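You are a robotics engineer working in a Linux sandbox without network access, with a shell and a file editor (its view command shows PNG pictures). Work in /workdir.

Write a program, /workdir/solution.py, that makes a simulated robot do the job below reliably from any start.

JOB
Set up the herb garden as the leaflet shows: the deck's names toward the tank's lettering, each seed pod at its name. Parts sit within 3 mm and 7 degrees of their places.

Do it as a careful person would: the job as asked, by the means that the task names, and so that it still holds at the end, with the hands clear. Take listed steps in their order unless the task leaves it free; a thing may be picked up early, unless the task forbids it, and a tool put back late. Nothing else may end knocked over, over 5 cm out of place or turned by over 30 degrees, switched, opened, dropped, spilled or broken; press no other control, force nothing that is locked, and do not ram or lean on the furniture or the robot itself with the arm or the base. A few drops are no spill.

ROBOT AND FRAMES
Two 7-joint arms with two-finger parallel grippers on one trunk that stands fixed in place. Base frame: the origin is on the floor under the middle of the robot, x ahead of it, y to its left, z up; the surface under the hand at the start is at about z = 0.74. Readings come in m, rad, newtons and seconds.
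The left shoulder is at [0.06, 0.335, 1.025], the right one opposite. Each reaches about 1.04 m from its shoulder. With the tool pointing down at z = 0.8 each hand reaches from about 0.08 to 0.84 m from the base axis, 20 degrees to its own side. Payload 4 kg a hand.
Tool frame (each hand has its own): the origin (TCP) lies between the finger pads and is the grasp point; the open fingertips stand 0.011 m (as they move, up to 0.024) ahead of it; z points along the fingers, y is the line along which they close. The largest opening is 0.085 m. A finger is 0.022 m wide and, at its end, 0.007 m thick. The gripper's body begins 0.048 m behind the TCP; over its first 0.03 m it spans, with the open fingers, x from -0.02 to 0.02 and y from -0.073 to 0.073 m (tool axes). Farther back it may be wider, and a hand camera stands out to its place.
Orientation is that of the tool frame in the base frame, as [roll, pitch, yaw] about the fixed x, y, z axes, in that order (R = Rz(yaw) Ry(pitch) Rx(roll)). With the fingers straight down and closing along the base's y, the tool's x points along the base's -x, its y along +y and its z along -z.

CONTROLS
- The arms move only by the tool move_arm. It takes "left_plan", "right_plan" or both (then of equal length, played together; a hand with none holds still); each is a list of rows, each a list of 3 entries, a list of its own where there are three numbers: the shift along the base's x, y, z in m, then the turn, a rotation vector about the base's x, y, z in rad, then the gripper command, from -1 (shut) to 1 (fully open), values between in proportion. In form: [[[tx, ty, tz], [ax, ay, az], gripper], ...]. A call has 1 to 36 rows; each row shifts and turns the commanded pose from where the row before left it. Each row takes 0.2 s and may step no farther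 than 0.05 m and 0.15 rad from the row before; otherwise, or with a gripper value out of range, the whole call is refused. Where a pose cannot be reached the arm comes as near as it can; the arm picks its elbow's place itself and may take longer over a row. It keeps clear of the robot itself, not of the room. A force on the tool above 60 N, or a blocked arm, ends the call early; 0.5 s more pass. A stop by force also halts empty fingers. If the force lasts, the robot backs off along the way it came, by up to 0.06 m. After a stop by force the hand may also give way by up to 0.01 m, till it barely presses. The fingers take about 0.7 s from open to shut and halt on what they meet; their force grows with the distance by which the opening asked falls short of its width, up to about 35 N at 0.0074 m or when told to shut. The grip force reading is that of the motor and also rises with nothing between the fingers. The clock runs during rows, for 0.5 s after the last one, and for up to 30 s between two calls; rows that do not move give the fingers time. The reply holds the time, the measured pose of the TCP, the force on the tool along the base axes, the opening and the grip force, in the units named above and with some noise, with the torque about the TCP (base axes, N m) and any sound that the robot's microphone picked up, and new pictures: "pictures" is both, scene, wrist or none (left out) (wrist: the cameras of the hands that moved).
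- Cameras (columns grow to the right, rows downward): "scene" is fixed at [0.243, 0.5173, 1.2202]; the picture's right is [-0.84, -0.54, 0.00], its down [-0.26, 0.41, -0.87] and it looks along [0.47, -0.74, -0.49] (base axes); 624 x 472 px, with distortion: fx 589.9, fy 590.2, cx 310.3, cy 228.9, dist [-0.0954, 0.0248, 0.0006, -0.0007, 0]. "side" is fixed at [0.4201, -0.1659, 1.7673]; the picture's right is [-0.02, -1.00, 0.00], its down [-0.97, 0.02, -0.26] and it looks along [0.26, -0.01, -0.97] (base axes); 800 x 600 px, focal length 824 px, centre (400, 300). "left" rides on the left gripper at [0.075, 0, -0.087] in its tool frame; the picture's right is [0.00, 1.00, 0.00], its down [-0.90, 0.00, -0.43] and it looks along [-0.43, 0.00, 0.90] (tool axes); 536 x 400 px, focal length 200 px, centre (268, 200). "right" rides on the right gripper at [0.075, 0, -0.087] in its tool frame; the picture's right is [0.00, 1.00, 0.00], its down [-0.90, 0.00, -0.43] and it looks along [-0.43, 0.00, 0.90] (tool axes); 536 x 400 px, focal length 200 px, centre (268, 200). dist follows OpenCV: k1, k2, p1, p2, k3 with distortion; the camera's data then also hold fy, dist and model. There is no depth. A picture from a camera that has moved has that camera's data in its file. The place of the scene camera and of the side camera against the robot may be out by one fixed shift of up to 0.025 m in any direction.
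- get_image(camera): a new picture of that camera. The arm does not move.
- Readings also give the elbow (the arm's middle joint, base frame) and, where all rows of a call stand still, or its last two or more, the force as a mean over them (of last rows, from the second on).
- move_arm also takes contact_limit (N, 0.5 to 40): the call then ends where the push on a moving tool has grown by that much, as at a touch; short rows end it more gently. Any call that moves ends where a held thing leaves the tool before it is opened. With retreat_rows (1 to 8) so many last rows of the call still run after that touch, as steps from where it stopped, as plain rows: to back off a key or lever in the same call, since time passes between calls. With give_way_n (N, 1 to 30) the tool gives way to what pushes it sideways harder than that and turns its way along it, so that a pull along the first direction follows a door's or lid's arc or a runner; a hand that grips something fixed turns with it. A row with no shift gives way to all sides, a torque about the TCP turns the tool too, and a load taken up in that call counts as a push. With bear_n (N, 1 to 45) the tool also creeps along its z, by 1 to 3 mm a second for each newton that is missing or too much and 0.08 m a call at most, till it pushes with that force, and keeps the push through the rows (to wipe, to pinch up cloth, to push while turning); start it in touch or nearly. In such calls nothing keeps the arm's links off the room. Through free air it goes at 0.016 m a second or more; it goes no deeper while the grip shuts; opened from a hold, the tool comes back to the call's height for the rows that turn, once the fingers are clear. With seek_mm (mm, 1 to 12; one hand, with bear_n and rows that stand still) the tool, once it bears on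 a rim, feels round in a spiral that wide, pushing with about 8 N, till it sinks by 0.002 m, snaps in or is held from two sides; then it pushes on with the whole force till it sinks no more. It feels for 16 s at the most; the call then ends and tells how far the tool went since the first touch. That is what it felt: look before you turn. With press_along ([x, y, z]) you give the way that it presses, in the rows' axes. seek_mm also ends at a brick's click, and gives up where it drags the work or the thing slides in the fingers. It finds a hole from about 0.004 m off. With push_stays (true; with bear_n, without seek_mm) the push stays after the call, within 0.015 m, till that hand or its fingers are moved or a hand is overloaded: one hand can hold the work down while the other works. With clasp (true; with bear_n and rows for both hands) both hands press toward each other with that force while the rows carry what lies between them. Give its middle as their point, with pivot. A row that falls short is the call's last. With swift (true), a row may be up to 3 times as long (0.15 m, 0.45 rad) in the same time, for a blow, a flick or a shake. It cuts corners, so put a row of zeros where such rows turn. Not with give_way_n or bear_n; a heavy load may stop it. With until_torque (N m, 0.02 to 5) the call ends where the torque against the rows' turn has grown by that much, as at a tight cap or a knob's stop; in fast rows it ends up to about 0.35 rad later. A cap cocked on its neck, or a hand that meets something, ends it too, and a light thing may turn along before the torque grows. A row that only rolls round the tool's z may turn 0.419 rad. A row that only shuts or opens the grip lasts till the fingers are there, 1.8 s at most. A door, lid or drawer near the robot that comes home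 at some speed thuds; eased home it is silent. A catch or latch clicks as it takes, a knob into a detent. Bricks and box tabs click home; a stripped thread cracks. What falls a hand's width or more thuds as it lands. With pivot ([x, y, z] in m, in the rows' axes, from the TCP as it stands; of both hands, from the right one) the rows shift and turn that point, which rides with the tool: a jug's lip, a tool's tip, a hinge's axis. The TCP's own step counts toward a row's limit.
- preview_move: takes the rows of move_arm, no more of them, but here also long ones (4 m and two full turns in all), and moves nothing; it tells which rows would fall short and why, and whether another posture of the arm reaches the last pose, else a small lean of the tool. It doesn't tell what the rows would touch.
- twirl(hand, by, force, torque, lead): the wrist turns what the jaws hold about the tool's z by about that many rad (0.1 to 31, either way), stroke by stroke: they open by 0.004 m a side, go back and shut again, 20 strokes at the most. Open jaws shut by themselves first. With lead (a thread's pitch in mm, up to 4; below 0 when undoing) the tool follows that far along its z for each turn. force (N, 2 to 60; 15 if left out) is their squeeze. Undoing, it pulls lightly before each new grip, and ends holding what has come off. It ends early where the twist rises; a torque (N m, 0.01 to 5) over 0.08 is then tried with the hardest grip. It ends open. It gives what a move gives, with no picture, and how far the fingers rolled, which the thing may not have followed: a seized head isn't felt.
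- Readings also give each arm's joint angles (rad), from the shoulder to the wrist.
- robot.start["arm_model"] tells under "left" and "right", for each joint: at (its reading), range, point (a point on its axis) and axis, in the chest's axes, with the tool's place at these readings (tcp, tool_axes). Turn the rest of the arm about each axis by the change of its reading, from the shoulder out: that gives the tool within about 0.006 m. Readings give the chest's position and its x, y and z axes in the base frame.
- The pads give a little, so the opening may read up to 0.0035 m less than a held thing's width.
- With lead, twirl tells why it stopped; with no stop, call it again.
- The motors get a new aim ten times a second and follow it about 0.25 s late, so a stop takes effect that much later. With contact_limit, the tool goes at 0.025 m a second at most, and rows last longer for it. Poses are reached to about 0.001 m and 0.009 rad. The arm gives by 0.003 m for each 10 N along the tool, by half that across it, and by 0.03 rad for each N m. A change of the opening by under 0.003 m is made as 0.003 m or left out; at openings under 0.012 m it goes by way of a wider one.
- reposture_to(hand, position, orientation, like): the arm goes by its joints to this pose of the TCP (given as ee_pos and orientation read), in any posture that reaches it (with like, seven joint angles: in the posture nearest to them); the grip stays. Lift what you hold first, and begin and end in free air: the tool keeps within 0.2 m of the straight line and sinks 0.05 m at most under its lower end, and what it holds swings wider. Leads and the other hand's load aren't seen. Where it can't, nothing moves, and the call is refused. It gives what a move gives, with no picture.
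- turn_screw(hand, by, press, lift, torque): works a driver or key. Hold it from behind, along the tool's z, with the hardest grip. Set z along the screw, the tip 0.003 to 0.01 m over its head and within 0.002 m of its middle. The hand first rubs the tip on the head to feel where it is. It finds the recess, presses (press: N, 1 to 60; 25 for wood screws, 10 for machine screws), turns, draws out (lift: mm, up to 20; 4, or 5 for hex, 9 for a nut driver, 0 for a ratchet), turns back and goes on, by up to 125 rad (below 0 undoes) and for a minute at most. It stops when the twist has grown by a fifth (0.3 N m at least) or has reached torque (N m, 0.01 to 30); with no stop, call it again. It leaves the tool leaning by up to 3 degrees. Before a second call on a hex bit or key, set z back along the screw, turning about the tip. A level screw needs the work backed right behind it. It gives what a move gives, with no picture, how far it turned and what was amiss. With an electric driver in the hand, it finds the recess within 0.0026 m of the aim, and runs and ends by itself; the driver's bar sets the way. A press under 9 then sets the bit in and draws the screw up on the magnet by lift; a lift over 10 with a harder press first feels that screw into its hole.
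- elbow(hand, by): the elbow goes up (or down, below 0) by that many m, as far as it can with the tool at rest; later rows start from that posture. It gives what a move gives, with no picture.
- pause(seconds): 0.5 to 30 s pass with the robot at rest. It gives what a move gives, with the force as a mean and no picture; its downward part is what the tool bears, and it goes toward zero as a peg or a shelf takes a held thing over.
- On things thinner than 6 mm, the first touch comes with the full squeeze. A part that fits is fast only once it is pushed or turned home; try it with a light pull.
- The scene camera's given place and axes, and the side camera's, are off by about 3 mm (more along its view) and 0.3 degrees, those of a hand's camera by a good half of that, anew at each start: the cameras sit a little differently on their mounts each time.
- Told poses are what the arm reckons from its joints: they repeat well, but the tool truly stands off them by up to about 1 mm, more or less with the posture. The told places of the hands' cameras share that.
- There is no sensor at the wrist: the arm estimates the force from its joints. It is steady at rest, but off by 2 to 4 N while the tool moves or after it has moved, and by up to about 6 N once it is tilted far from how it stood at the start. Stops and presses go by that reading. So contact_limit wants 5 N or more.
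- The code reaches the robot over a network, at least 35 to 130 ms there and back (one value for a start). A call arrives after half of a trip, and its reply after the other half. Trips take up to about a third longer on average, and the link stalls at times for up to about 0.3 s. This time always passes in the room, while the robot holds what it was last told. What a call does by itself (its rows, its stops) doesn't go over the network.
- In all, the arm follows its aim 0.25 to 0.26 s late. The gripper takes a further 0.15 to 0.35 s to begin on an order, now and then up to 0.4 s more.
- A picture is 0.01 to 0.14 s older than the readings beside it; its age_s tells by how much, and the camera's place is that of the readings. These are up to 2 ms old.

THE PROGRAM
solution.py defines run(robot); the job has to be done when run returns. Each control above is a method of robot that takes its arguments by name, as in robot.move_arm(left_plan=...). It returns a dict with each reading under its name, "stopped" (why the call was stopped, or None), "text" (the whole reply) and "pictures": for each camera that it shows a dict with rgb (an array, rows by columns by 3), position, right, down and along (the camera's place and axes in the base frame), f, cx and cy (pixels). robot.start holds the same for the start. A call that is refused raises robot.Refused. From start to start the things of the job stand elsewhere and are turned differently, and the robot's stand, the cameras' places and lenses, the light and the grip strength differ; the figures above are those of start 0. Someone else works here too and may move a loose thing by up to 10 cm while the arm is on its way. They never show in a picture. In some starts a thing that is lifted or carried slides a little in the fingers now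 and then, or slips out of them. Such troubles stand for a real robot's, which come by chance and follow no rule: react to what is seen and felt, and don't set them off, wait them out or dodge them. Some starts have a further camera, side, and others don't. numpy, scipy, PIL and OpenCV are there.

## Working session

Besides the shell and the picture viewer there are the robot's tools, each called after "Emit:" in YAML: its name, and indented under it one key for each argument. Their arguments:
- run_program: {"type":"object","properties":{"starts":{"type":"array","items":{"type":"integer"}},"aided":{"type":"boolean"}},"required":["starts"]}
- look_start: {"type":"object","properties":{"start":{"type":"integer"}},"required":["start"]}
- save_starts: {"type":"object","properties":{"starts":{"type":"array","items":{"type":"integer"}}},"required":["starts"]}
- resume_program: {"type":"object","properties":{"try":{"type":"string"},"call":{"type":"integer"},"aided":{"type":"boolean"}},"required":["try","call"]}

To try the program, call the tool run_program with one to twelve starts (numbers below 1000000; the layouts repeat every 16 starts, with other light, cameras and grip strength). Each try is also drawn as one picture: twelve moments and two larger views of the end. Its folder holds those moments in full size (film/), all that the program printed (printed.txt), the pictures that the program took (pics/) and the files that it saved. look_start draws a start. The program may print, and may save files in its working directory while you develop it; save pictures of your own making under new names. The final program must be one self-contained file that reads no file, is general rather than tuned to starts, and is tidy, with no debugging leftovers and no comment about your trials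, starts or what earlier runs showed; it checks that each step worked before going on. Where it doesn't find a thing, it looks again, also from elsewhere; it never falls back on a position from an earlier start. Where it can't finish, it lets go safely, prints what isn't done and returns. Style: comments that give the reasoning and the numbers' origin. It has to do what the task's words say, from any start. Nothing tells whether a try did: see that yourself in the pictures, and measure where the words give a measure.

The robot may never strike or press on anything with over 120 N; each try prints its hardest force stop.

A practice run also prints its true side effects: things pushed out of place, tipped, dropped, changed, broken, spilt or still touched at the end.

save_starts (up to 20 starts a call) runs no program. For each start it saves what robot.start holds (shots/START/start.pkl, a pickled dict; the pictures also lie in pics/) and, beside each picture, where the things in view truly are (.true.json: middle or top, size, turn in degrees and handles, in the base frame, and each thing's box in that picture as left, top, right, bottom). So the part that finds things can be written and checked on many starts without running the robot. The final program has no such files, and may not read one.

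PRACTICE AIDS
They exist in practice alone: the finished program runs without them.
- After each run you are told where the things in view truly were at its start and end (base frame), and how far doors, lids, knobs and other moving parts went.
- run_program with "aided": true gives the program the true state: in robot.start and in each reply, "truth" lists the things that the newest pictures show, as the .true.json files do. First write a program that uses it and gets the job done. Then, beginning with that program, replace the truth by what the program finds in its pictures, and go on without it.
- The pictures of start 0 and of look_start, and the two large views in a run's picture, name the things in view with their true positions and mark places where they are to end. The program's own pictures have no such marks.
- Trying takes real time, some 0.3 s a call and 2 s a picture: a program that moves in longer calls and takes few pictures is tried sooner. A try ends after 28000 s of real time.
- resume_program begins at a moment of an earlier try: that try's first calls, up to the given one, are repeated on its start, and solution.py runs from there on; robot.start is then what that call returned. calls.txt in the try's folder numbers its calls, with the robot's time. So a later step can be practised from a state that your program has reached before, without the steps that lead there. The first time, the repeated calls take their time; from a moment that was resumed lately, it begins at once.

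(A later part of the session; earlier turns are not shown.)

```bash
cd /workdir && cat src/10_geometry.py src/20_parts.py
```

```text
"""Sets up the herb garden in the leaflet's order: pump, deck, baskets, pods, domes, post, hood.

The parts are found by fitting their shapes to the edges in the hand cameras' pictures. The fixed
cameras aren't used: they may be 25 mm out of place, and the seats leave only about 1.5 mm of play.

Each part goes the same way: look, grip, look at the seat, lower by feel, let go, look again.
Whatever goes otherwise (a part was moved, slipped or won't go in) is a Setback: what is still held
is put back, what is in doubt is looked for, and the step begins anew.
"""

from contextlib import suppress
from dataclasses import dataclass, field
from functools import lru_cache
from itertools import product

import cv2
import numpy as np
from scipy.optimize import linear_sum_assignment
from scipy.spatial.transform import Rotation

MM = 0.001
DEG = np.pi / 180
X, Y, Z = np.eye(3)
TABLE_Z = 0.74      # given with the job


# ---------------------------------------------------------------- poses (4 x 4 matrices)

def shift(*xyz):
    pose = np.eye(4)
    pose[:3, 3] = np.hstack(xyz)
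    return pose


def turn(rotvec):
    pose = np.eye(4)
    pose[:3, :3] = Rotation.from_rotvec(rotvec).as_matrix()
    return pose


def inverse(pose):
    return np.linalg.inv(pose)


def apply(pose, points):
    return np.asarray(points) @ pose[:3, :3].T + pose[:3, 3]


def unit(vectors):
    return vectors / (np.linalg.norm(vectors, axis=-1, keepdims=True) + 1e-12)


def dot(a, b):
    return (a * b).sum(-1)


def rotation_between(a, b):
    """The rotation vector, in the base's axes, that takes pose a to pose b."""
    return Rotation.from_matrix(b[:3, :3] @ a[:3, :3].T).as_rotvec()


def angle_between(a, b):
    return np.linalg.norm(rotation_between(a, b))


def heading(vector):
    return np.arctan2(vector[1], vector[0])


def wrap(angle):
    return (angle + np.pi) % (2 * np.pi) - np.pi


def ramp(value, low, high):
    """0 at low, 1 at high (either may be the larger), straight between."""
    return np.clip((value - low) / (high - low), 0, 1)


def tool_pose(position, azimuth, lean):
    """The fingers point down, leaning toward the camera's side; that side lies at this azimuth."""
    return shift(position) @ turn(azimuth * Z) @ turn(-lean * Y) @ turn(np.pi * X)


def azimuth_of(tool):
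    return heading(tool[:3, 1]) + np.pi / 2


def lifted(pose, height):
    return shift(height * Z) @ pose


# ---------------------------------------------------------------- shapes

@dataclass
class Edges:
    """Sample points on edges: place, tangent, normals of the two faces there, and the paint."""
    point: np.ndarray
    tangent: np.ndarray
    face: np.ndarray
    other: np.ndarray
    paint: str


def line_edges(start, end, face, other, paint):
    """A point each 3 mm, which is three pixels from the usual 0.2 m; long edges need no more than 40."""
    start, end = np.array(start, float), np.array(end, float)
    count = int(np.clip(np.linalg.norm(end - start) / (3 * MM), 2, 40))
    points = start + ((np.arange(count) + 0.5) / count)[:, None] * (end - start)
    return Edges(points, *(np.tile(v, (count, 1)) for v in (unit(end - start), face, other)), paint)


def circle_edges(centre, radius, face, outward, paint, count=36):
    angle = (np.arange(count) + 0.5) * 2 * np.pi / count
    radial = np.stack([np.cos(angle), np.sin(angle), 0 * angle], 1)
    return Edges(np.array(centre) + radius * radial, np.cross(Z, radial), np.tile(face, (count, 1)),
                 outward * radial, paint)


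def join(edges):
    return Edges(*(np.vstack([getattr(e, name) for e in edges])
                   for name in ("point", "tangent", "face", "other")), edges[0].paint)


def patch(centre, size, paint, axes=(X, Y)):
    """The border of a painted rectangle (mm) that spans the two axes."""
    centre, one, two = np.array(centre) * MM, axes[0] * size[0] * MM / 2, axes[1] * size[1] * MM / 2
    return join([line_edges(centre + sign * a - b, centre + sign * a + b, np.cross(*axes), sign * unit(a), paint)
                 for a, b in ((one, two), (two, one)) for sign in (-1, 1)])


def disc(centre, diameter, paint, outward=1):
    """The border of a painted upward disc (mm); with outward -1, of a hole in the paint."""
    return circle_edges(np.array(centre) * MM, diameter * MM / 2, Z, outward, paint)


def facing_away(edges, eye):
    """Of a convex solid's edges, those on its outline from this eye, with their outward directions."""
    sight = edges.point - eye
    keep = dot(edges.face, sight) * dot(edges.other, sight) < 0
    outward = unit(np.cross(edges.tangent[keep], sight[keep]))
    return edges.point[keep], outward * np.sign(dot(outward, (edges.face + edges.other)[keep]))[:, None]


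class Box:
    """A block (mm), its edges rounded by fillet. With corner, its upright edges are too round to use."""

    def __init__(self, length, width, zs, paint=None, at=(0, 0), fillet=0, corner=0):
        self.centre = np.array([*at, np.mean(zs)]) * MM
        self.half = np.array([length, width, zs[1] - zs[0]]) * MM / 2
        self.paint, self.fillet = paint, fillet * MM
        core = self.half - self.fillet
        ends = core - corner * MM
        self.edges = join([line_edges(self.centre + core * (s * a + t * b) - ends * c,
                                      self.centre + core * (s * a + t * b) + ends * c, s * a, t * b, paint)
                           for a, b, c in ((Y, Z, X), (Z, X, Y), (X, Y, Z))[:2 if corner else 3]
                           for s in (-1, 1) for t in (-1, 1)])

    def outline(self, eye):
        points, outward = facing_away(self.edges, eye)
        return points + self.fillet * outward, outward

    def span(self, eye, sight):
        """For rays eye + t * sight: the t at which each enters and leaves; it misses if they are reversed."""
        sight = np.where(np.abs(sight) < 1e-9, 1e-9, sight)
        one, two = (self.centre - self.half - eye) / sight, (self.centre + self.half - eye) / sight
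        return np.minimum(one, two).max(1), np.maximum(one, two).min(1)

    def entry(self, eye, sight):
        """For rays eye + t * sight: the t at which each enters the solid, inf where it misses."""
        near, far = self.span(eye, sight)
        return np.where((near < far) & (far > 0), near, np.inf)

    def overshoot(self, points):
        return np.abs(points - self.centre) - self.half

    def distance(self, points):
        """Signed distance from points to the surface."""
        over = self.overshoot(points)
        return np.linalg.norm(np.maximum(over, 0), axis=-1) + np.minimum(over.max(-1), 0)


class Lathe(Box):
    """A convex solid turned about z from (diameter, z) pairs in mm; as an obstacle, a cylinder."""

    def __init__(self, profile, paint=None):
        widest = max(diameter for diameter, _ in profile)
        super().__init__(widest, widest, (profile[0][1], profile[-1][1]), paint)
        self.rings = np.array(profile) * [MM / 2, MM]
        self.slopes = unit(np.diff(self.rings, axis=0)[:, ::-1] * [1, -1])     # normals as (radial, z)
        normals = [(0, -1), *self.slopes, (0, 1)]
        rims = [circle_edges(z * Z, radius, Z, 1, paint) for radius, z in self.rings]
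        for rim, below, above in zip(rims, normals, normals[1:]):
            rim.face, rim.other = (n[0] * rim.other + n[1] * Z for n in (below, above))
        self.edges = join(rims)

    def outline(self, eye):
        """The rims that face away, and the two lines on each cone along which the sight grazes it."""
        points, outward = facing_away(self.edges, eye)
        for low, high, (out, up) in zip(self.rings, self.rings[1:], self.slopes):
            cosine = (out * low[0] - up * (eye[2] - low[1])) / (out * np.hypot(*eye[:2]) + 1e-9)
            for side in (-1, 1) if abs(cosine) < 1 else ():
                angle = heading(eye) + side * np.arccos(cosine)
                radial = np.array([np.cos(angle), np.sin(angle), 0])
                limb = line_edges(low[0] * radial + low[1] * Z, high[0] * radial + high[1] * Z,
                                  out * radial + up * Z, Z, self.paint)
                points, outward = np.vstack([points, limb.point]), np.vstack([outward, limb.face])
        return points, outward

    def span(self, eye, sight):
        near, far = super().span(eye, sight)
        a, b = dot(sight[:, :2], sight[:, :2]) + 1e-12, sight[:, :2] @ eye[:2]
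        square = b * b - a * (eye[:2] @ eye[:2] - self.half[0] ** 2)
        root = np.sqrt(np.maximum(square, 0))
        return np.maximum(near, (-b - root) / a), np.where(square > 0, np.minimum(far, (-b + root) / a), -np.inf)

    def overshoot(self, points):
        return np.stack([np.linalg.norm(points[..., :2], axis=-1) - self.half[0],
                         np.abs(points[..., 2] - self.centre[2]) - self.half[2]], -1)


@dataclass
class Shape:
    paint: str                                      # of the body as a whole
    solids: list                                    # these hide things and are obstacles
    marks: list = field(default_factory=list)       # crisp borders, used where they face up
    hulls: list = field(default_factory=list)       # outlines of hollow or rounded bodies

    def __post_init__(self):
        signs = np.array([(x, y, z) for x in (-1, 1) for y in (-1, 1) for z in (-1, 1)])
        self.corners = np.vstack([solid.centre + signs * solid.half for solid in self.solids])
        self.radius = np.linalg.norm(self.corners, axis=1).max()
        self.points = np.vstack([solid.edges.point for solid in self.solids])


# ---------------------------------------------------------------- the kit
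# Sizes in mm, measured in close pictures of the parts. Each part's origin is the middle of its
# foot as it stands in the finished garden; x runs to the right as one reads the tank's lettering,
# y to the back, z up.

HERBS = {"basil": "green", "dill": "yellow", "chive": "purple", "thyme": "orange"}
HOLES = [(x, 6) for x in (-98, -40, 40, 98)]    # in the deck, for the baskets
BARS = [(x, -24) for x, _ in HOLES]     # a bar in the herb's colour goes with each name on the deck
SOCKET = (0, 69.2)      # for the post, behind the tank
PLATE = 11      # the deck's top face
SIDES = (-1, 1)

SHAPES = {
    "tank": Shape("white",      # floor, socket, walls, and the low frame that takes the pump
                  [Box(270, 110, (0, 4)), Box(32, 24, (0, 60), "white", SOCKET),
                   *(Box(270, 3, (0, 60), None, (0, side * 53.5)) for side in SIDES),
                   *(Box(3, 110, (0, 60), None, (side * 133.5, 0)) for side in SIDES),
                   *(Box(46.8, 2.4, (4, 11.5), "darker", (0, side * 17.2)) for side in SIDES),
                   *(Box(2.4, 36.8, (4, 11.5), "darker", (side * 22.2, 0)) for side in SIDES)],
                  [patch((*SOCKET, 58.5), (22, 14), "darker")], [Box(270, 110, (0, 60), "white", corner=7)]),
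    "pump": Shape("black", [Box(39.7, 30, (0, 34), "black", fillet=4), Lathe([(12, 34), (12, 45)], "blue")]),
    "deck": Shape("slate",      # plate, the lip that goes into the tank, handle
                  [Box(270, 110, (7, PLATE), "slate"), Box(262, 102, (0, 7)), Box(12, 40, (PLATE, 29))],
                  [join([patch((*bar, PLATE), (46.5, 8.5), "vivid") for bar in BARS]),
                   join([disc((*hole, PLATE), 31.2, "slate", -1) for hole in HOLES])]),
    "basket": Shape("white", [Lathe([(37.4, 28), (37.4, 38.2)]), Lathe([(25, 0), (30, 28)])],
                    [disc((0, 0, 38.2), 37.4, "paler"), disc((0, 0, 35.5), 24.3, "darker")]),
    **{herb: Shape(colour, [Lathe([(23, 29.7), (23, 47.8)], colour),
                            Lathe([(18.3, 0), (20.8, 3), (20.8, 29.7)], "darker")]) for herb, colour in HERBS.items()},
    "dome": Shape("glass", [Lathe([(43.4, 0), (43.4, 28)]), Lathe([(12, 28), (12, 36.3)])],
                  [disc((0, 0, 28), 44, "paler")], [Lathe([(43.4, 0), (43.4, 28), (40, 31.3), (31, 34), (17, 36)])]),
    "post": Shape("metal", [Box(22, 14, (0, 160))],      # its sides mirror the table, so the upper face is used
                  [patch((0, 7 * side, 80), (160, 21.5), "metal", (Z, side * X)) for side in SIDES]
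                  + [patch((11 * side, 0, 80), (13.5, 160), "metal", (side * Y, Z)) for side in SIDES]),
    "hood": Shape("white",      # the lamp with its 15 vents, its neck, and the sleeve that goes over the post
                  [Box(200.7, 54.3, (0, 16), "white", (0, -63), fillet=5),
                   Box(24, 26, (0, 15), "white", (0, -24)), Box(32, 23.7, (0, 27.5), "white")],
                  [join([patch((10 * k, -63, 16), (2.6, 30), "darker") for k in range(-7, 8)])]),
    "leaflet": Shape("white", [Box(420, 2, (0, 50)), Box(420, 2, (50, 297))]),     # A3; only an obstacle
}
KIT = {"tank": 1, "deck": 1, "hood": 1, "post": 1, "pump": 1, "basket": 4, "dome": 4, **dict.fromkeys(HERBS, 1)}
ROUND = ("basket", "dome", *HERBS)
TALL = ("post", "hood")


@lru_cache
def symmetries(kind):
    """The turns that leave a part looking the same; a round one is taken in steps of 15 degrees."""
    count = 24 if kind in ROUND else 2 if kind in ("pump", "post") else 1
    turns = [turn(2 * np.pi * k / count * Z) for k in range(count)]
    end_over_end = shift(2 * SHAPES[kind].solids[0].centre) @ turn(np.pi * X)
    return turns + [end_over_end @ one for one in turns if kind == "post"]


def nearest_like(kind, target, pose):
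    """Of the poses that look the same as the target, the one nearest to the given pose."""
    if kind in ROUND:
        return target @ turn(heading(target[:3, :3].T @ pose[:3, 0]) * Z)
    return min((target @ one for one in symmetries(kind)), key=lambda twin: angle_between(twin, pose))


@dataclass(eq=False)
class Part:
    kind: str
    pose: np.ndarray

    @property
    def shape(self):
        return SHAPES[self.kind]

    @property
    def middle(self):
        return apply(self.pose, self.shape.corners).mean(0)

    @property
    def top(self):
        return apply(self.pose, self.shape.corners)[:, 2].max()

    @property
    def bottom(self):
        return min(apply(self.pose, solid.edges.point)[:, 2].min() - solid.fillet for solid in self.shape.solids)


# ---------------------------------------------------------------- the gripper
# A two-finger linkage gripper. The outer figures are those given with the job; the links were
# matched to the hand cameras' pictures.

OPEN = 0.085


def tip_reach(gap):
    """How far the fingertips stand ahead of the TCP: they swing on a 57.5 mm link."""
    return np.sqrt(0.0575 ** 2 - (gap / 2 - 0.0057) ** 2) - 0.033


@lru_cache
def gripper_blocks(gap):
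    """The gripper as convex blocks in the tool frame, each a list of its corners."""
    y, tip = gap / 2 / MM, tip_reach(gap) / MM
    # Each block is an outline in (y, z), mm, drawn out to a half width along x.
    halves = [(11, [(y, tip), (y + 7, tip), (y + 12, tip - 38), (y, tip - 38)]),
              (19.5, [(y + 2, tip - 41), (y + 8, tip - 38), (y + 14, tip - 44), (20, -81), (7, -75)]),
              (13.5, [(y + 7, tip - 39), (y + 29, tip - 46), (y + 32, tip - 52), (y + 7, tip - 52)]),
              (13.5, [(y + 32, tip - 50), (y + 20, tip - 50), (25, -85), (57 + 0.27 * y, -68 - 0.5 * y)]),
              (30, [(0, -61), (17, -61), (38, -90), (0, -90)]),
              (38, [(0, -80), (22, -80), (38, -142), (0, -142)])]
    return [np.array([(sx * width, side * py, pz) for sx in (-1, 1) for py, pz in outline]) * MM
            for width, outline in halves for side in SIDES]
```

```bash
cd /workdir && cat src/50_arm.py src/60_plan.py
```

```text
# ---------------------------------------------------------------- one arm

ROW_SHIFT, ROW_TURN = 0.04, 0.14    # a little under what a row may step
TOUCH = 8       # N; the force reading wanders by 2 to 4 N while the tool moves
# From the arm model: the wrist lies 0.31 m behind the TCP, and 0.735 m from the shoulder when stretched out.
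WRIST_BACK, ARM_LENGTH = 0.31, 0.715
# Joint readings, alike for both arms, with the elbow up and out and each joint far from its stops.
POSTURE = [-0.2, 0.5, -0.8, 1.5, 0.4, 1.4, 0.0]


class Setback(Exception):
    """Something went otherwise than planned, and the step has to be begun anew."""


def travel_level(parts, point, hanging=0.0):
    """The TCP's height at which the fingers, and what hangs from them, pass over all round a point.

    No loose part is over 60 mm high. Hand and load reach out 0.2 m, and waypoints lie 0.15 m apart.
    """
    tops = [part.top for part in parts if part.kind != "leaflet"        # that stands behind all the rest
            and np.linalg.norm((part.middle - point)[:2]) < 0.35]
    return max([TABLE_Z + 60 * MM] + tops) + max(hanging, tip_reach(0)) + 25 * MM


def raised(tool, parts, hanging=0.0):
    """The tool's pose, lifted to travel level if it is below it."""
    return lifted(tool, max(0, travel_level(parts, tool[:3, 3], hanging) - tool[2, 3]))


class Arm:
    """Rows add up on the commanded pose, not on the measured one, so that pose is kept as aim."""

    def __init__(self, robot, name):
        self.robot, self.name = robot, name
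        self.side = 1 if name == "left" else -1
        self.shoulder = np.add(robot.start["chest position"], robot.start["arm_model"][name]["point"][1])
        self.rest = np.array([0.42, 0.40 * self.side, 1.02])    # high up, clear of the work and of the other arm
        self.read(robot.start)
        self.aim, self.opening = self.pose, OPEN
        self.held_gap = None        # the opening on the part in the hand
        self.mount = np.eye(4)      # how the camera's true place differs from the told one
        self.gains = View(robot.start["pictures"][name], self.gap).balance()

    def read(self, reply):
        angles = Rotation.from_euler("xyz", reply[f"{self.name}_orientation"])
        self.pose = shift(reply[f"{self.name}_ee_pos"]) @ turn(angles.as_rotvec())
        self.gap = reply[f"{self.name}_finger_gap"]
        self.reply = reply

    def row(self, step=np.zeros(3), rotvec=np.zeros(3)):
        return [step.tolist(), rotvec.tolist(), float(np.clip(2 * self.opening / OPEN - 1, -1, 1))]

    def rows(self, poses, most_shift, most_turn=ROW_TURN):
        """Rows that lead straight from the aim through each of the poses."""
        rows = []
        for start, end in zip([self.aim, *poses], poses):
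            step, rotvec = end[:3, 3] - start[:3, 3], rotation_between(start, end)
            count = int(max(np.linalg.norm(step) / most_shift, np.linalg.norm(rotvec) / most_turn)) + 1
            rows += [self.row(step / count, rotvec / count)] * count
        return rows

    def play(self, rows, **options):
        """Runs rows. Tells whether they all ran; if not, the robot goes on from where it stands."""
        for first in range(0, len(rows), 36):
            try:
                self.read(self.robot.move_arm(**{f"{self.name}_plan": rows[first:first + 36]}, **options))
            except self.robot.Refused as refusal:
                self.aim = self.pose
                raise Setback(refusal)
            stopped = self.reply["stopped"] or "short" in self.reply["text"]
            if stopped:
                self.aim = self.pose
            # Jaws that lose their part close on to the opening asked; the pads' give is about a millimetre.
            if self.held_gap and self.gap < max(self.held_gap - 1.2 * MM, (self.held_gap + self.opening) / 2):
                self.held_gap = None
                raise Setback("it left the fingers")
            if stopped:
                return False
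        return True

    def move(self, *poses, step=ROW_SHIFT):
        rows, self.aim = self.rows(poses, step), poses[-1]
        if not self.play(rows):
            raise Setback(self.reply["stopped"] or f"the {self.name} arm didn't get where it was sent")

    def take_posture(self, pose):
        """Goes to a pose by the joints, into the posture that twist reckons with. Tells whether it could."""
        try:
            self.read(self.robot.reposture_to(
                hand=self.name, position=pose[:3, 3].tolist(), like=POSTURE,
                orientation=Rotation.from_matrix(pose[:3, :3]).as_euler("xyz").tolist()))
        except self.robot.Refused as e:  #dev
            note("REFUSED", e); return False  #dev
        except self.robot.Refused:
            return False
        note("posture", self.name, self.reply["time_s"], self.reply[self.name + "_joint angles"], self.reply["stopped"], dpose(pose, self.pose))  #dev
        self.aim = self.pose
        return True

    def feel(self, pose, step, touched=np.inf):
        """Moves down till the tool is there or touches something. Tells whether it got there.

        The joints' friction can pass for a touch, but only a true one comes again at the same height.
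        touched is the height of an earlier one. A touch in the last 4 mm is the one that was meant.
        """
        while True:
            rows, self.aim = self.rows([pose], step), pose
            if self.play(rows, contact_limit=TOUCH) or self.pose[2, 3] < pose[2, 3] + 4 * MM:
                return True
            if self.pose[2, 3] > touched - 1.5 * MM:
                return False
            touched = self.pose[2, 3]
            self.move(lifted(self.aim, 5 * MM))

    def rise(self, parts, hanging=0.0):
        self.move(self.within_reach(raised(self.aim, parts, hanging)), step=20 * MM)

    def settle(self, pose, within=0.3 * MM):
        """The joints stick by about a millimetre, so the aim is moved till the reading is right.

        Height matters less, since that is found by feel. Making up only 0.7 of the miss avoids overshoot.
        """
        for _ in range(5):
            miss, skew = pose[:3, 3] - self.pose[:3, 3], rotation_between(self.pose, pose)
            # A turn is judged by what it does 80 mm out, at the end of the post.
            if np.linalg.norm(miss * [1, 1, 0.3]) < within and np.linalg.norm(skew) < 12 * within:
                break
            at = self.aim[:3, 3]
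            self.move(shift(at + 0.7 * miss) @ turn(0.7 * skew) @ shift(-at) @ self.aim)

    def set_opening(self, opening):
        self.opening, self.held_gap = opening, None
        self.play([self.row()] * 3)     # the gripper may begin up to 0.4 s later than usual

    def look(self):
        self.play([self.row()], pictures="wrist")
        return View(self.reply["pictures"][self.name], self.gap, self.mount, self.gains)

    def twist(self, pose):
        """How far the wrist is wound from the middle of its range; its stops are at 175 degrees.

        In the middle the camera faces away from the shoulder, and 15 degrees inward (joint readings).
        """
        return wrap(azimuth_of(pose) - heading(pose[:3, 3] - self.shoulder) + self.side * 15 * DEG)

    def stretch(self, pose):
        return np.linalg.norm(apply(pose, -WRIST_BACK * Z) - self.shoulder)

    def within_reach(self, pose):
        """The pose, drawn level toward the shoulder as far as the arm's length asks."""
        out = apply(pose, -WRIST_BACK * Z) - self.shoulder
        excess = np.linalg.norm(out[:2]) - np.sqrt(ARM_LENGTH ** 2 - out[2] ** 2)
        return shift(-max(0, excess) * unit(out[:2]), 0) @ pose

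    def route(self, start, end, parts, hanging=0.0):
        """Up, across and down, as waypoints; the wrist turns the way that keeps it off its stops."""
        first, last = (raised(pose, parts, hanging) for pose in (start, end))
        here, there = first[:3, 3], last[:3, 3]
        swing = (self.twist(end) - self.twist(start)
                 + wrap(heading(there - self.shoulder) - heading(here - self.shoulder)))
        tilt = rotation_between(start, turn(-swing * Z) @ end)
        count = int(max(abs(swing) / (35 * DEG), np.linalg.norm(there - here) / 0.15)) + 1
        across = [shift(here + share * (there - here)) @ turn(share * swing * Z) @ turn(share * tilt)
                  @ shift(-here) @ first for share in np.arange(1, count) / count]
        return [first, *(self.within_reach(raised(pose, parts, hanging)) for pose in across), last, end]

    def can_follow(self, poses):
        """Asks the robot's preview, which takes long rows."""
        try:
            reply = self.robot.preview_move(**{f"{self.name}_plan": self.rows(poses, 0.3, 1.2)})
        except self.robot.Refused:
            return False
        if "would fall short" in reply["text"]: note(reply["text"][:200])  #dev
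        return "would fall short" not in reply["text"]


# ---------------------------------------------------------------- choosing a grip

@dataclass
class Handling:
    floor: float        # the fingertips stay above this height on the part (mm), clear of what surrounds its seat
    widths: dict        # the camera's azimuth on the part (degrees) -> the width between the pads (mm)
    depth: float        # how far it sinks from the rim of its seat till it is home (mm)
    squeeze: float = 85     # how much less than the width the jaws are asked for (mm); 85 is all they have
    spare: tuple = ()   # for a part fallen against a wall: grips so much nearer its foot and so far drawn back (mm)


HANDLING = {
    "pump": Handling(13, {0: 30, 90: 40}, 8, spare=((0, 10), (7, 10), (-7, 10))),
    "deck": Handling(13, {90: 12, -90: 12}, 7),
    "basket": Handling(27, {0: 37}, 28, spare=((10, 0),)),
    **{herb: Handling(33, {0: 23}, 34, spare=((13, 0),)) for herb in HERBS},
    "dome": Handling(12, {0: 44}, 10, 3, ((8, 0),)),    # a full grip flattens it, and it won't go over the basket
    "post": Handling(65, {90: 22, 0: 14}, 35, spare=((50, 0),)),    # at its middle, its weight doesn't turn it
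    "hood": Handling(5, {90: 32, -90: 32}, 24),
}
PLAY = 6 * MM       # each open pad passes the part at this distance
# Of the tool against the part, in degrees. 129 and 135 are half way from upside down to lying on the side.
LEANS = (0, 6, 12, 18, 24, 30, 38, 45, 52, 60, 72, 85, 98, 110, 120, 129, 135, 150, 165, 180)
FINGER_ROOM = 26 * MM       # beside a part, for any grip: twice the play and the finger's thickness
MOST_LEAN = 56 * DEG        # from straight down; much beyond, the gripper's body comes down to the table
MOST_SLANT = 0.55           # the sine of the angle by which the jaws may close off the level


@lru_cache
def gripper_points(gap):
    """Points all over the gripper and its camera, in the tool frame."""
    camera = apply(CAMERA, [(x, y, z) for x in (-0.022, 0.022) for y in (-0.022, 0.022) for z in (-0.025, 0.003)])
    points = [a + share * (b - a) for block in gripper_blocks(gap) + [camera]
              for i, a in enumerate(block) for b in block[:i] for share in np.linspace(0, 1, 7)]
    _, first = np.unique(np.round(np.array(points) / (4 * MM)), axis=0, return_index=True)
    return np.vstack([np.array(points)[first], *gripper_blocks(gap)[:2]])


def open_gripper_points(width):
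    """The room that the gripper needs to open round a part."""
    return np.vstack([gripper_points(width + 2 * PLAY), *gripper_blocks(width + 2 * MM)[:2]])


def lowest(tool, gap):
    return min(apply(tool, block)[:, 2].min() for block in gripper_blocks(gap))


def clearance(points, parts):
    """The least distance from the points to the parts."""
    return min(solid.distance(apply(inverse(part.pose), points)).min() for part in parts for solid in part.shape.solids)


def crowding(points, parts):
    """A cost that grows as the points come near the parts; infinite within a millimetre.

    All costs are on one scale, on which 1 is a mild drawback: here, 5 mm of clearance.
    """
    cost = 0
    for part in parts:
        local = apply(inverse(part.pose), points)
        for solid in part.shape.solids:
            if solid.distance(local.mean(0)) < 0.17:    # no point is farther from their middle
                distance = solid.distance(local).min() - (part.kind == "leaflet") * 8 * MM      # roughly placed
                cost += np.exp(-distance / (3 * MM)) if distance > MM else np.inf
    return 6 * cost


def grips(kind):
    """The tool poses, in the part's frame, at which it can be held, each with the width there and a cost.

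    A part is stood up by taking it with the tool leaning one way and putting it down leaning the
    other. Leans over 60 degrees serve only to take up a fallen part and lay it down better.
    The tool leans about a spot 10 mm up the pads, so that enough of them is always on the part.
    """
    handling = HANDLING[kind]
    for azimuth, width in handling.widths.items():
        for lean in sorted({side * lean for side in SIDES for lean in LEANS}):
            pad, upright = (tool_pose(0 * Z, azimuth * DEG, angle * DEG) @ shift((10 * MM - tip_reach(width * MM)) * Z)
                            for angle in (lean, lean if abs(lean) <= 60 else 0))
            grip = lifted(pad, handling.floor * MM - lowest(upright, width * MM))
            yield grip, width * MM, 0
            for lower, back in handling.spare:
                if abs(lean) > 60 or not lower:
                    yield lifted(grip, -lower * MM) @ shift(-back * MM * Z), width * MM, 2


def clear_of_ground(tool, width, part):
    """A grip, drawn back along the pads till the fingers clear what the part lies on.

    Jaws that close aslant must still reach past the part's middle; else there is no such grip.
    """
    slant = tool[2, 1]
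    up = Z - slant * tool[:3, 1]
    lack = part.bottom + 2 * MM - min(lowest(tool, width), lowest(tool, width + 2 * PLAY))
    tool = shift(up * max(0, lack) / up[2]) @ tool
    tips = apply(tool, [(side * 11 * MM, 0, tip_reach(width)) for side in SIDES])
    return tool if abs(slant) < 0.15 or tips[:, 2].min() < part.middle[2] - MM else None


def strain(arm, tool, level):
    """A cost for how awkward a pose, and the spot above it at travel level, are for the arm.

    It grows with the tool's lean, over the last 30 mm of reach and as the wrist nears its stops.
    """
    stretch = max(arm.stretch(tool), arm.stretch(lifted(tool, max(0, level - tool[2, 3]))))
    lean = np.arccos(np.clip(-tool[2, 2], -1, 1))
    if stretch > ARM_LENGTH or lean > MOST_LEAN or abs(arm.twist(tool)) > 168 * DEG:
        return np.inf
    return (0.4 * (lean / (20 * DEG)) ** 2 + ramp(stretch, ARM_LENGTH - 0.03, ARM_LENGTH) ** 2
            + 2 * ramp(abs(arm.twist(tool)), 120 * DEG, 168 * DEG) ** 2)


@dataclass
class Plan:
    """One way to take a part and set it down."""
    cost: float
    arm: Arm
    width: float        # between the pads
    start: np.ndarray   # the part's poses, each the twin by symmetry that goes with the grip
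    goal: np.ndarray
    grip: np.ndarray    # the tool's pose on the part

    @property
    def pick(self):
        return self.start @ self.grip

    @property
    def put(self):
        return self.goal @ self.grip

    @property
    def hanging(self):
        """How far the part's foot hangs below the TCP."""
        return self.grip[2, 3]

    def is_like(self, other):
        """Whether it is so near the other plan that it would fail in the same way."""
        return self.arm is other.arm and max(angle_between(self.pick, other.pick),
                                             angle_between(self.put, other.put)) < 20 * DEG


def put_options(arm, goals, grip, width, others):
    """Of the poses to set a held part down in, those that the hand has room for, each with its cost."""
    body, level = open_gripper_points(width), travel_level(others, goals[0][:3, 3], grip[2, 3])
    for goal in goals:
        # Where the fingertips would meet the table before a lying part does, it falls the last few mm.
        fall = max(0, TABLE_Z + 3 * MM - lowest(goal @ grip, width))
        goal = lifted(goal, fall)
        cost = strain(arm, goal @ grip, level) + fall / (2 * MM) if fall < 8 * MM else np.inf
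        if cost < np.inf:
            cost += crowding(apply(lifted(goal @ grip, 4 * MM), body), others)
        if cost < np.inf:
            yield cost, goal


def pick_options(arms, part, others):
    """The ways to take a part as it lies, each as cost, arm, width, the part's twin pose and the tool's pose on it."""
    for arm, (grip, width, makeshift) in product(arms, grips(part.kind)):
        body, level = open_gripper_points(width), travel_level(others, part.middle, grip[2, 3])
        # From straight above a part the camera sees nothing of its seat.
        blind = 2 * ramp(np.linalg.norm((grip @ CAMERA)[:2, 3]), 30 * MM, 15 * MM)
        for start in (part.pose @ one for one in symmetries(part.kind)):
            pick = start @ grip
            usable = abs(pick[2, 1]) < MOST_SLANT and strain(arm, pick, level) < np.inf
            pick = clear_of_ground(pick, width, part) if usable else None
            if pick is not None:
                # Level jaws are preferred, and a wrist that has little to turn.
                cost = (strain(arm, pick, level) + crowding(apply(pick, body), others) + blind + makeshift
                        + 8 * pick[2, 1] ** 2 + 0.1 * abs(arm.twist(pick) - arm.twist(arm.aim)))
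                if cost < np.inf:
                    yield cost, arm, width, start, inverse(start) @ pick


def plans(arms, part, target, parts):
    """All ways to take a part and set it down at the target, the best first."""
    others, puts, found = [other for other in parts if other is not part], {}, []
    goals = [target @ one for one in symmetries(part.kind) if one[2, 2] > 0]
    for cost, arm, width, start, grip in pick_options(arms, part, others):
        hold = (arm, width, *np.round(grip[:3].ravel(), 3))     # the same hold has the same ways to be put down
        if hold not in puts:
            puts[hold] = list(put_options(arm, goals, grip, width, others))
        # The post's ends are alike. The hand leans over the one that goes up: better the one away from the garden.
        if part.kind == "post" and start[:3, 2] @ (target[:3, 3] - part.middle) > 0:
            cost += 1
        twist = arm.twist(start @ grip)
        found += [Plan(cost + put_cost + 0.2 * abs(arm.twist(goal @ grip) - twist), arm, width, start, goal, grip)
                  for put_cost, goal in puts[hold]]
    return sorted(found, key=lambda plan: plan.cost)


def stopovers(part, parts):
    """Poses for a part on free spots of the table in easy reach: the usual attitude first, the opener spot first."""
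    others = [other for other in parts if other is not part]
    spots = [np.array([x, y, TABLE_Z]) for x in (0.50, 0.56) for y in np.arange(-0.45, 0.3, 0.07)]
    room = [clearance(spot, others) for spot in spots]
    spots = [spots[k] * (X + Y) for k in np.argsort(room)[::-1] if np.linalg.norm(spots[k] - part.middle) > 0.06]
    for rest in resting(part.kind, TABLE_Z):
        yaws = [0] if part.kind in ROUND and abs(rest[2, 2]) > 0.9 else range(0, 360, 45)
        poses = [shift(spot) @ turn(yaw * DEG * Z) @ rest for spot in spots for yaw in yaws]
        yield from [pose for pose in poses if clearance(apply(pose, part.shape.points), others) > FINGER_ROOM][:16]


def open_ways(part, others):
    """The level strokes along which a part can slide, each with the mean room that it gains there.

    The room is followed for three strokes, which lead from the middle of the tank's wall to its end.
    It is measured from the part shrunk by a fifth, so that sliding along a wall counts as free.
    """
    core = part.middle + 0.8 * (apply(part.pose, part.shape.points) - part.middle)
    shares = np.linspace(0, 3, 16)
    for angle in np.arange(0, 360, 15) * DEG:
        stroke = 2 * FINGER_ROOM * turn(angle * Z)[:3, 0]
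        rooms = np.array([min(clearance(core + share * stroke, others), FINGER_ROOM) for share in shares])
        rooms *= np.cumprod(rooms > min(rooms[0], 5 * MM) - MM)
        if rooms[shares <= 1].all() and (part.middle + stroke)[0] > 0.45:       # well short of the table's edge
            yield stroke, rooms.mean()


def shoves(arms, part, others, last_stroke):
    """Ways to push a part toward the open with the shut fingers, the best first.

    Each is a cost, an arm, and the tool's poses before and after. A part that has rolled against
    a wall leaves the fingers room only beside its middle, so they may stand up to 12 mm aside.
    It tends to stay by that wall, so the strokes keep their direction till it is past the end.
    """
    points, body, found = apply(part.pose, part.shape.points), gripper_points(0), []
    level = travel_level(others, part.middle)
    for (stroke, gain), azimuth, lean in product(open_ways(part, others), range(0, 360, 30), (15, 30, 45)):
        way, tool = unit(stroke), tool_pose(part.middle, azimuth * DEG, lean * DEG) @ shift(-tip_reach(0) * Z)
        tool = lifted(tool, TABLE_Z + 3 * MM - lowest(tool, 0))
        low = [point for point in apply(tool, body) if point[2] < part.top + 5 * MM]
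        tool = shift(way * ((points @ way).min() - (low @ way).max() - 4 * MM)) @ tool      # 4 mm behind the part
        for arm, offset in product(arms, np.arange(-12, 13, 4) * MM):
            path = [shift(offset * np.cross(Z, way) + share * stroke) @ tool for share in np.linspace(0, 1, 5)]
            cost = max(strain(arm, pose, level) for pose in path[::4]) + (abs(offset) - gain) / (4 * MM)
            if cost < np.inf and tool[:3, 2] @ way > -0.1:      # tips that trail would press it down
                cost += crowding(np.vstack([apply(pose, body) for pose in path]), others) + 10 * (way @ last_stroke < 0)
                found += [(cost, arm, path[0], path[-1])] * bool(cost < np.inf)
    return sorted(found, key=lambda shove: shove[0])


def viewpoints(arm, point, parts):
    """Three tool poses from which the camera sees a point from well apart, and from 0.2 m if there is room."""
    level, body, options = travel_level(parts, point), gripper_points(OPEN), []
    ray = unit(CAMERA[:3, 2] - 0.25 * CAMERA[:3, 1])        # passes well clear of the fingertips
    for azimuth in np.arange(0, 360, 30) * DEG:
        for lean in np.array([-12, 10, 35]) * DEG:
            tool = tool_pose(point, azimuth, lean) @ shift(-CAMERA[:3, 3])
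            sight = tool[:3, :3] @ ray
            tool = shift(-sight * max(0.2, (level - tool[2, 3]) / -sight[2])) @ tool
            cost = 0.3 * strain(arm, tool, level) + crowding(apply(tool, body), parts)
            if cost < np.inf and np.hypot(*tool[:2, 3]) > 0.35:     # off the robot's trunk
                options.append((cost, sight, tool))
    chosen = []
    for _ in options[:3]:
        chosen.append(min(options, key=lambda option: option[0] - 4 * min(
            [1] + [np.linalg.norm(option[1] - sight) for _, sight, _ in chosen])))
    return sorted((tool for _, _, tool in chosen), key=arm.twist)
```

```bash
cd /workdir && cat src/65_bench.py
```

```text
# ---------------------------------------------------------------- what stands where

@dataclass(eq=False)
class Seat:
    """A place in the finished garden."""
    kind: str
    under: "Seat" = None
    offset: tuple = (0, 0, 0)       # mm, on the part in the seat under it
    part: Part = None
    felt_home: bool = False         # the part was felt to go all the way in
    failures: list = field(default_factory=list)    # the plans that have gone wrong
    dead_ends: int = 0              # how often there was no plan at all
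    stroke: tuple = (0, 0, 0)       # the last shove that its part was given

    @property
    def pose(self):
        return self.under.part.pose @ shift(np.array(self.offset) * MM)

    @property
    def trim(self):
        """A level shift for the way down. A basket may sit 1.5 mm off its hole's middle; what goes in
        or over it has about as much play, and makes up half of that, so that the misses don't add up."""
        return (self.under.pose - self.under.part.pose)[:2, 3] / 2 if self.under.kind == "basket" else np.zeros(2)

    def holds(self, pose):
        """Whether a part at this pose is home: as near as the job asks, give or take what can't be seen.

        The post's place is hard to see, and it can't be far off without falling; so too the hood on it.
        """
        home = nearest_like(self.kind, self.pose, pose)
        hinge = SHAPES[self.kind].corners.mean(0) * Z
        off = apply(pose, hinge) - apply(home, hinge)
        aside = (7 if self.kind in TALL else 3.5) * MM
        return np.linalg.norm(off[:2]) < aside and abs(off[2]) < 3 * MM and angle_between(home, pose) < 7 * DEG


def leaflet_order(herbs):
    """The seats in the order of the leaflet's steps; herbs are the names on the deck, left to right.

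    The deck's seat isn't turned against the tank, which puts its names toward the tank's lettering.
    The heights follow from the shapes: the deck's lip sinks 7 mm into the 60 mm tank, a basket hangs
    by its flange, a dome goes over that down to the deck, the post sinks 35 mm and the hood 24 mm.
    """
    tank = Seat("tank")
    deck, post = Seat("deck", tank, (0, 0, 53)), Seat("post", tank, (*SOCKET, 25))
    baskets = [Seat("basket", deck, (*hole, PLATE - 28)) for hole in HOLES]
    pods = [Seat(herb, basket, (0, 0, 4)) for herb, basket in zip(herbs, baskets)]
    domes = [Seat("dome", basket, (0, 0, 28)) for basket in baskets]
    return [tank, Seat("pump", tank, (0, 0, 4)), deck, *baskets, *pods, *domes, post, Seat("hood", post, (0, 0, 136))]


def read_herbs(deck, views):
    """The herbs in the order of the coloured bars that go with the names on the deck."""
    bars = apply(deck.pose, np.array([[(x + along, y, PLATE) for along in (-15, 0, 15)] for x, y in BARS]) * MM)
    votes = [sum(view.sample(view.paint(colour) * view.free, view.project(bars)).sum(1) for view in views)
             for colour in HERBS.values()]
    _, order = linear_sum_assignment(np.transpose(votes), maximize=True)
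    return [list(HERBS)[index] for index in order]


class Bench:
    """Keeps track of the parts. A lost one keeps its last pose, and its seat till it is found elsewhere."""

    def __init__(self):
        self.parts, self.seats = [], []
        self.lost = [Part(kind, shift(FIELD.mean((0, 1)) + TABLE_Z * Z)) for kind in KIT for _ in range(KIT[kind])]

    def but(self, part):
        """The other parts, as far as their places are known."""
        return [other for other in self.parts + list(filter(self.seat_of, self.lost)) if other is not part]

    @property
    def obstacles(self):
        """What to keep clear of; a lost part may still be where it was."""
        return self.parts + self.lost

    def seat_of(self, part):
        return next((seat for seat in self.seats if seat.part is part), None)

    def loose(self, kind):
        return [part for part in self.parts if part.kind == kind and not self.seat_of(part)]

    def riders(self, part):
        """All that sits in or on a part."""
        above = [seat.part for seat in self.seats if seat.part and seat.under and seat.under.part is part]
        return above + [rider for other in above for rider in self.riders(other)]

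    @property
    def landmark(self):
        """The part that tells best where the garden is: the deck once it is on, else the tank."""
        seated = {seat.kind: seat.part for seat in self.seats if seat.part}
        return seated.get("deck", seated.get("tank"))

    def shift_part(self, part, pose):
        """Gives a part a new pose, and with it all that rides on it; the landmark takes the whole garden along."""
        change = pose @ inverse(part.pose)
        moved = self.seats[0].part if part is self.landmark else part
        for other in [moved, *self.riders(moved)]:
            other.pose = change @ other.pose

    def doubt(self, part):
        if part in self.parts:
            self.parts.remove(part)
            self.lost.append(part)

    def accept(self, part):
        self.lost.remove(part)
        self.parts.append(part)

    def unseat(self, part):
        """Frees the part's seat; all that sat on it has to be looked for."""
        for other in [part, *self.riders(part)] if self.seat_of(part) else []:
            self.seat_of(other).part = None
            if other is not part:
                self.doubt(other)

    def refit(self, part, views, play):
        """Fits a part that stands about where it is believed to; play is in m.

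        It may also be turned by as much as that makes 60 mm out. A wide search may catch on a
        neighbouring edge, so it has to fit clearly better than a narrow one.
        """
        found, wide = (fit(part.shape, part.pose, views, standing(play, play / 0.06), self.but(part), reaches)
                       for reaches in (NARROW, WIDE))
        if play > 4 * MM and wide.score > found.score + 0.15:
            found = wide
        note(" refit", part.kind, f"m{found.match:.2f} n{found.count:.0f}", dpose(part.pose, found.pose), vs(Part(part.kind, found.pose)))  #dev
        if found.score > FOUND:
            self.shift_part(part, found.pose)
        return found

    def review(self, views):
        """Doubts each part that these views ought to show and don't.

        Someone may have moved a loose part or the garden, and a falling part may have knocked off a dome.
        """
        missing = []
        for part in self.parts:
            shown = [view for view in best_views(part, views) if worth(view, part) > 2.5]      # half as good as can be
            movable = part is self.landmark or part.kind == "dome" or not self.seat_of(part)
            if shown and movable and part.kind != "leaflet":
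                found = fit(part.shape, part.pose, shown, standing(2 * MM, 2 * DEG), self.but(part), NARROW)
                missing += [part] * found.refuted
                if found.refuted: note(" DOUBT", part.kind, f"m{found.match:.2f} n{found.count:.0f}", vs(part))  #dev
        for part in missing:
            self.doubt(part)
        return missing

    def search(self, views):
        """Looks for the lost parts in these views; for those in a seat, only once the garden is found."""
        for part in sorted(self.lost, key=lambda part: list(SHAPES).index(part.kind)):
            if part is self.landmark and (self.riders(part) or not self.tank_stands_under(part, views)):
                found = self.whole_garden(views)
            elif part is self.landmark or not (self.seat_of(part) and self.landmark in self.lost):
                found = self.locate(part, views)
            else:
                continue
            note(" search", part.kind, f"m{found.match:.2f} n{found.count:.0f}", "seated" * bool(self.seat_of(part)), vs(Part(part.kind, found.pose)))  #dev
            if found.score > FOUND:
                self.accept(part)

    def update(self, views):
        if views:
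            self.review(views)
            self.search(views)

    def locate(self, part, views):
        """Finds one part: home in its seat, stuck on the way in, or somewhere else.

        A free fit always does a little better than one that is held to the seat, so it has to do
        clearly better; the more so if the hand felt the part go home.
        """
        seat, found = self.seat_of(part), NOTHING
        if seat:
            if part is not self.landmark:
                self.refit(self.landmark, best_views(self.landmark, views), 2 * MM)
            home, found = self.in_seat(seat, views), self.near_seat(seat, views)
            note("  home", f"{home.score:.2f} free {found.score:.2f}", seat.holds(found.pose), seat.felt_home)  #dev
            lead = np.inf if seat.holds(found.pose) else 0.2 if seat.felt_home else 0.05
            if home.score > max(FOUND, found.score - lead) and seat.holds(home.pose):
                part.pose = home.pose
                return home
        if found.score < CERTAIN:
            found = max(found, self.anywhere(part, views), key=lambda found: found.score)
        if found.score < (CERTAIN if seat and seat.felt_home else FOUND):
            return NOTHING
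        if not (seat and seat.holds(found.pose)):
            self.unseat(part)
        part.pose = found.pose
        return found

    def whole_garden(self, views):
        """Finds the garden, which moves as one, by its landmark."""
        part = self.landmark
        loose = [other for other in self.parts if not self.seat_of(other)]
        found = find(part.kind, part.bottom, views, loose)
        if found.score > CHANCE:
            self.shift_part(part, found.pose)
        return self.refit(part, best_views(part, views), 2 * MM)

    def tank_stands_under(self, part, views):
        """Whether the tank is still where it was, so that only the deck on it can have moved."""
        tank = self.seats[0].part
        return part is not tank and fit(tank.shape, tank.pose, views, standing(2 * MM, 2 * DEG),
                                        self.but(tank) + [part]).score > 0.4

    def in_seat(self, seat, views):
        """The fit of a part that is home. Only the post and the hood on it have play enough to lean."""
        leaning = [0.3 * MM, 0.3 * MM, 0.01 * MM, 1 * DEG, 1 * DEG, 1 * DEG]
        slack = leaning if seat.kind in TALL else standing(2 * MM, 2 * DEG)
        home = Part(seat.kind, seat.pose)
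        return fit(home.shape, home.pose, best_views(home, views), slack, self.but(seat.part), hinge=20 * MM * Z)

    def near_seat(self, seat, views):
        """The best fit of a part that is in its seat, or has stuck on the way in."""
        heights = range(0, HANDLING[seat.kind].depth + 7, 7)        # a fit reaches half of such a step
        guesses = [Part(seat.kind, lifted(seat.pose, height * MM)) for height in heights]
        return max((fit(guess.shape, guess.pose, best_views(guess, views), afloat(4 * MM, 4 * DEG), self.but(seat.part),
                        (7, 5, 4, 3, 2, 2)) for guess in guesses), key=lambda found: found.score)

    def anywhere(self, part, views):
        """The best fit of a part that lies on the table, in the tank or on the deck."""
        others, best = self.but(part), NOTHING
        floors = [seat.part.pose[2, 3] + {"tank": 4, "deck": PLATE}[seat.kind] * MM
                  for seat in self.seats if seat.part in others and seat.kind in ("tank", "deck")]
        for level in [TABLE_Z, *floors]:
            found = find(part.kind, level, views, others)
            borne = abs(ground_under(Part(part.kind, found.pose), others) - level) < 2 * MM
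            if borne and found.score > best.score + 0.1:
                best = found
            if best.score > CERTAIN:
                return best
        if best.score < FOUND + 0.15:
            leaning = find_leaning(part.kind, views, others)
            if leaning.score > max(best.score, FOUND) + 0.15:       # a fit so free finds more by chance
                return leaning
        return best
```

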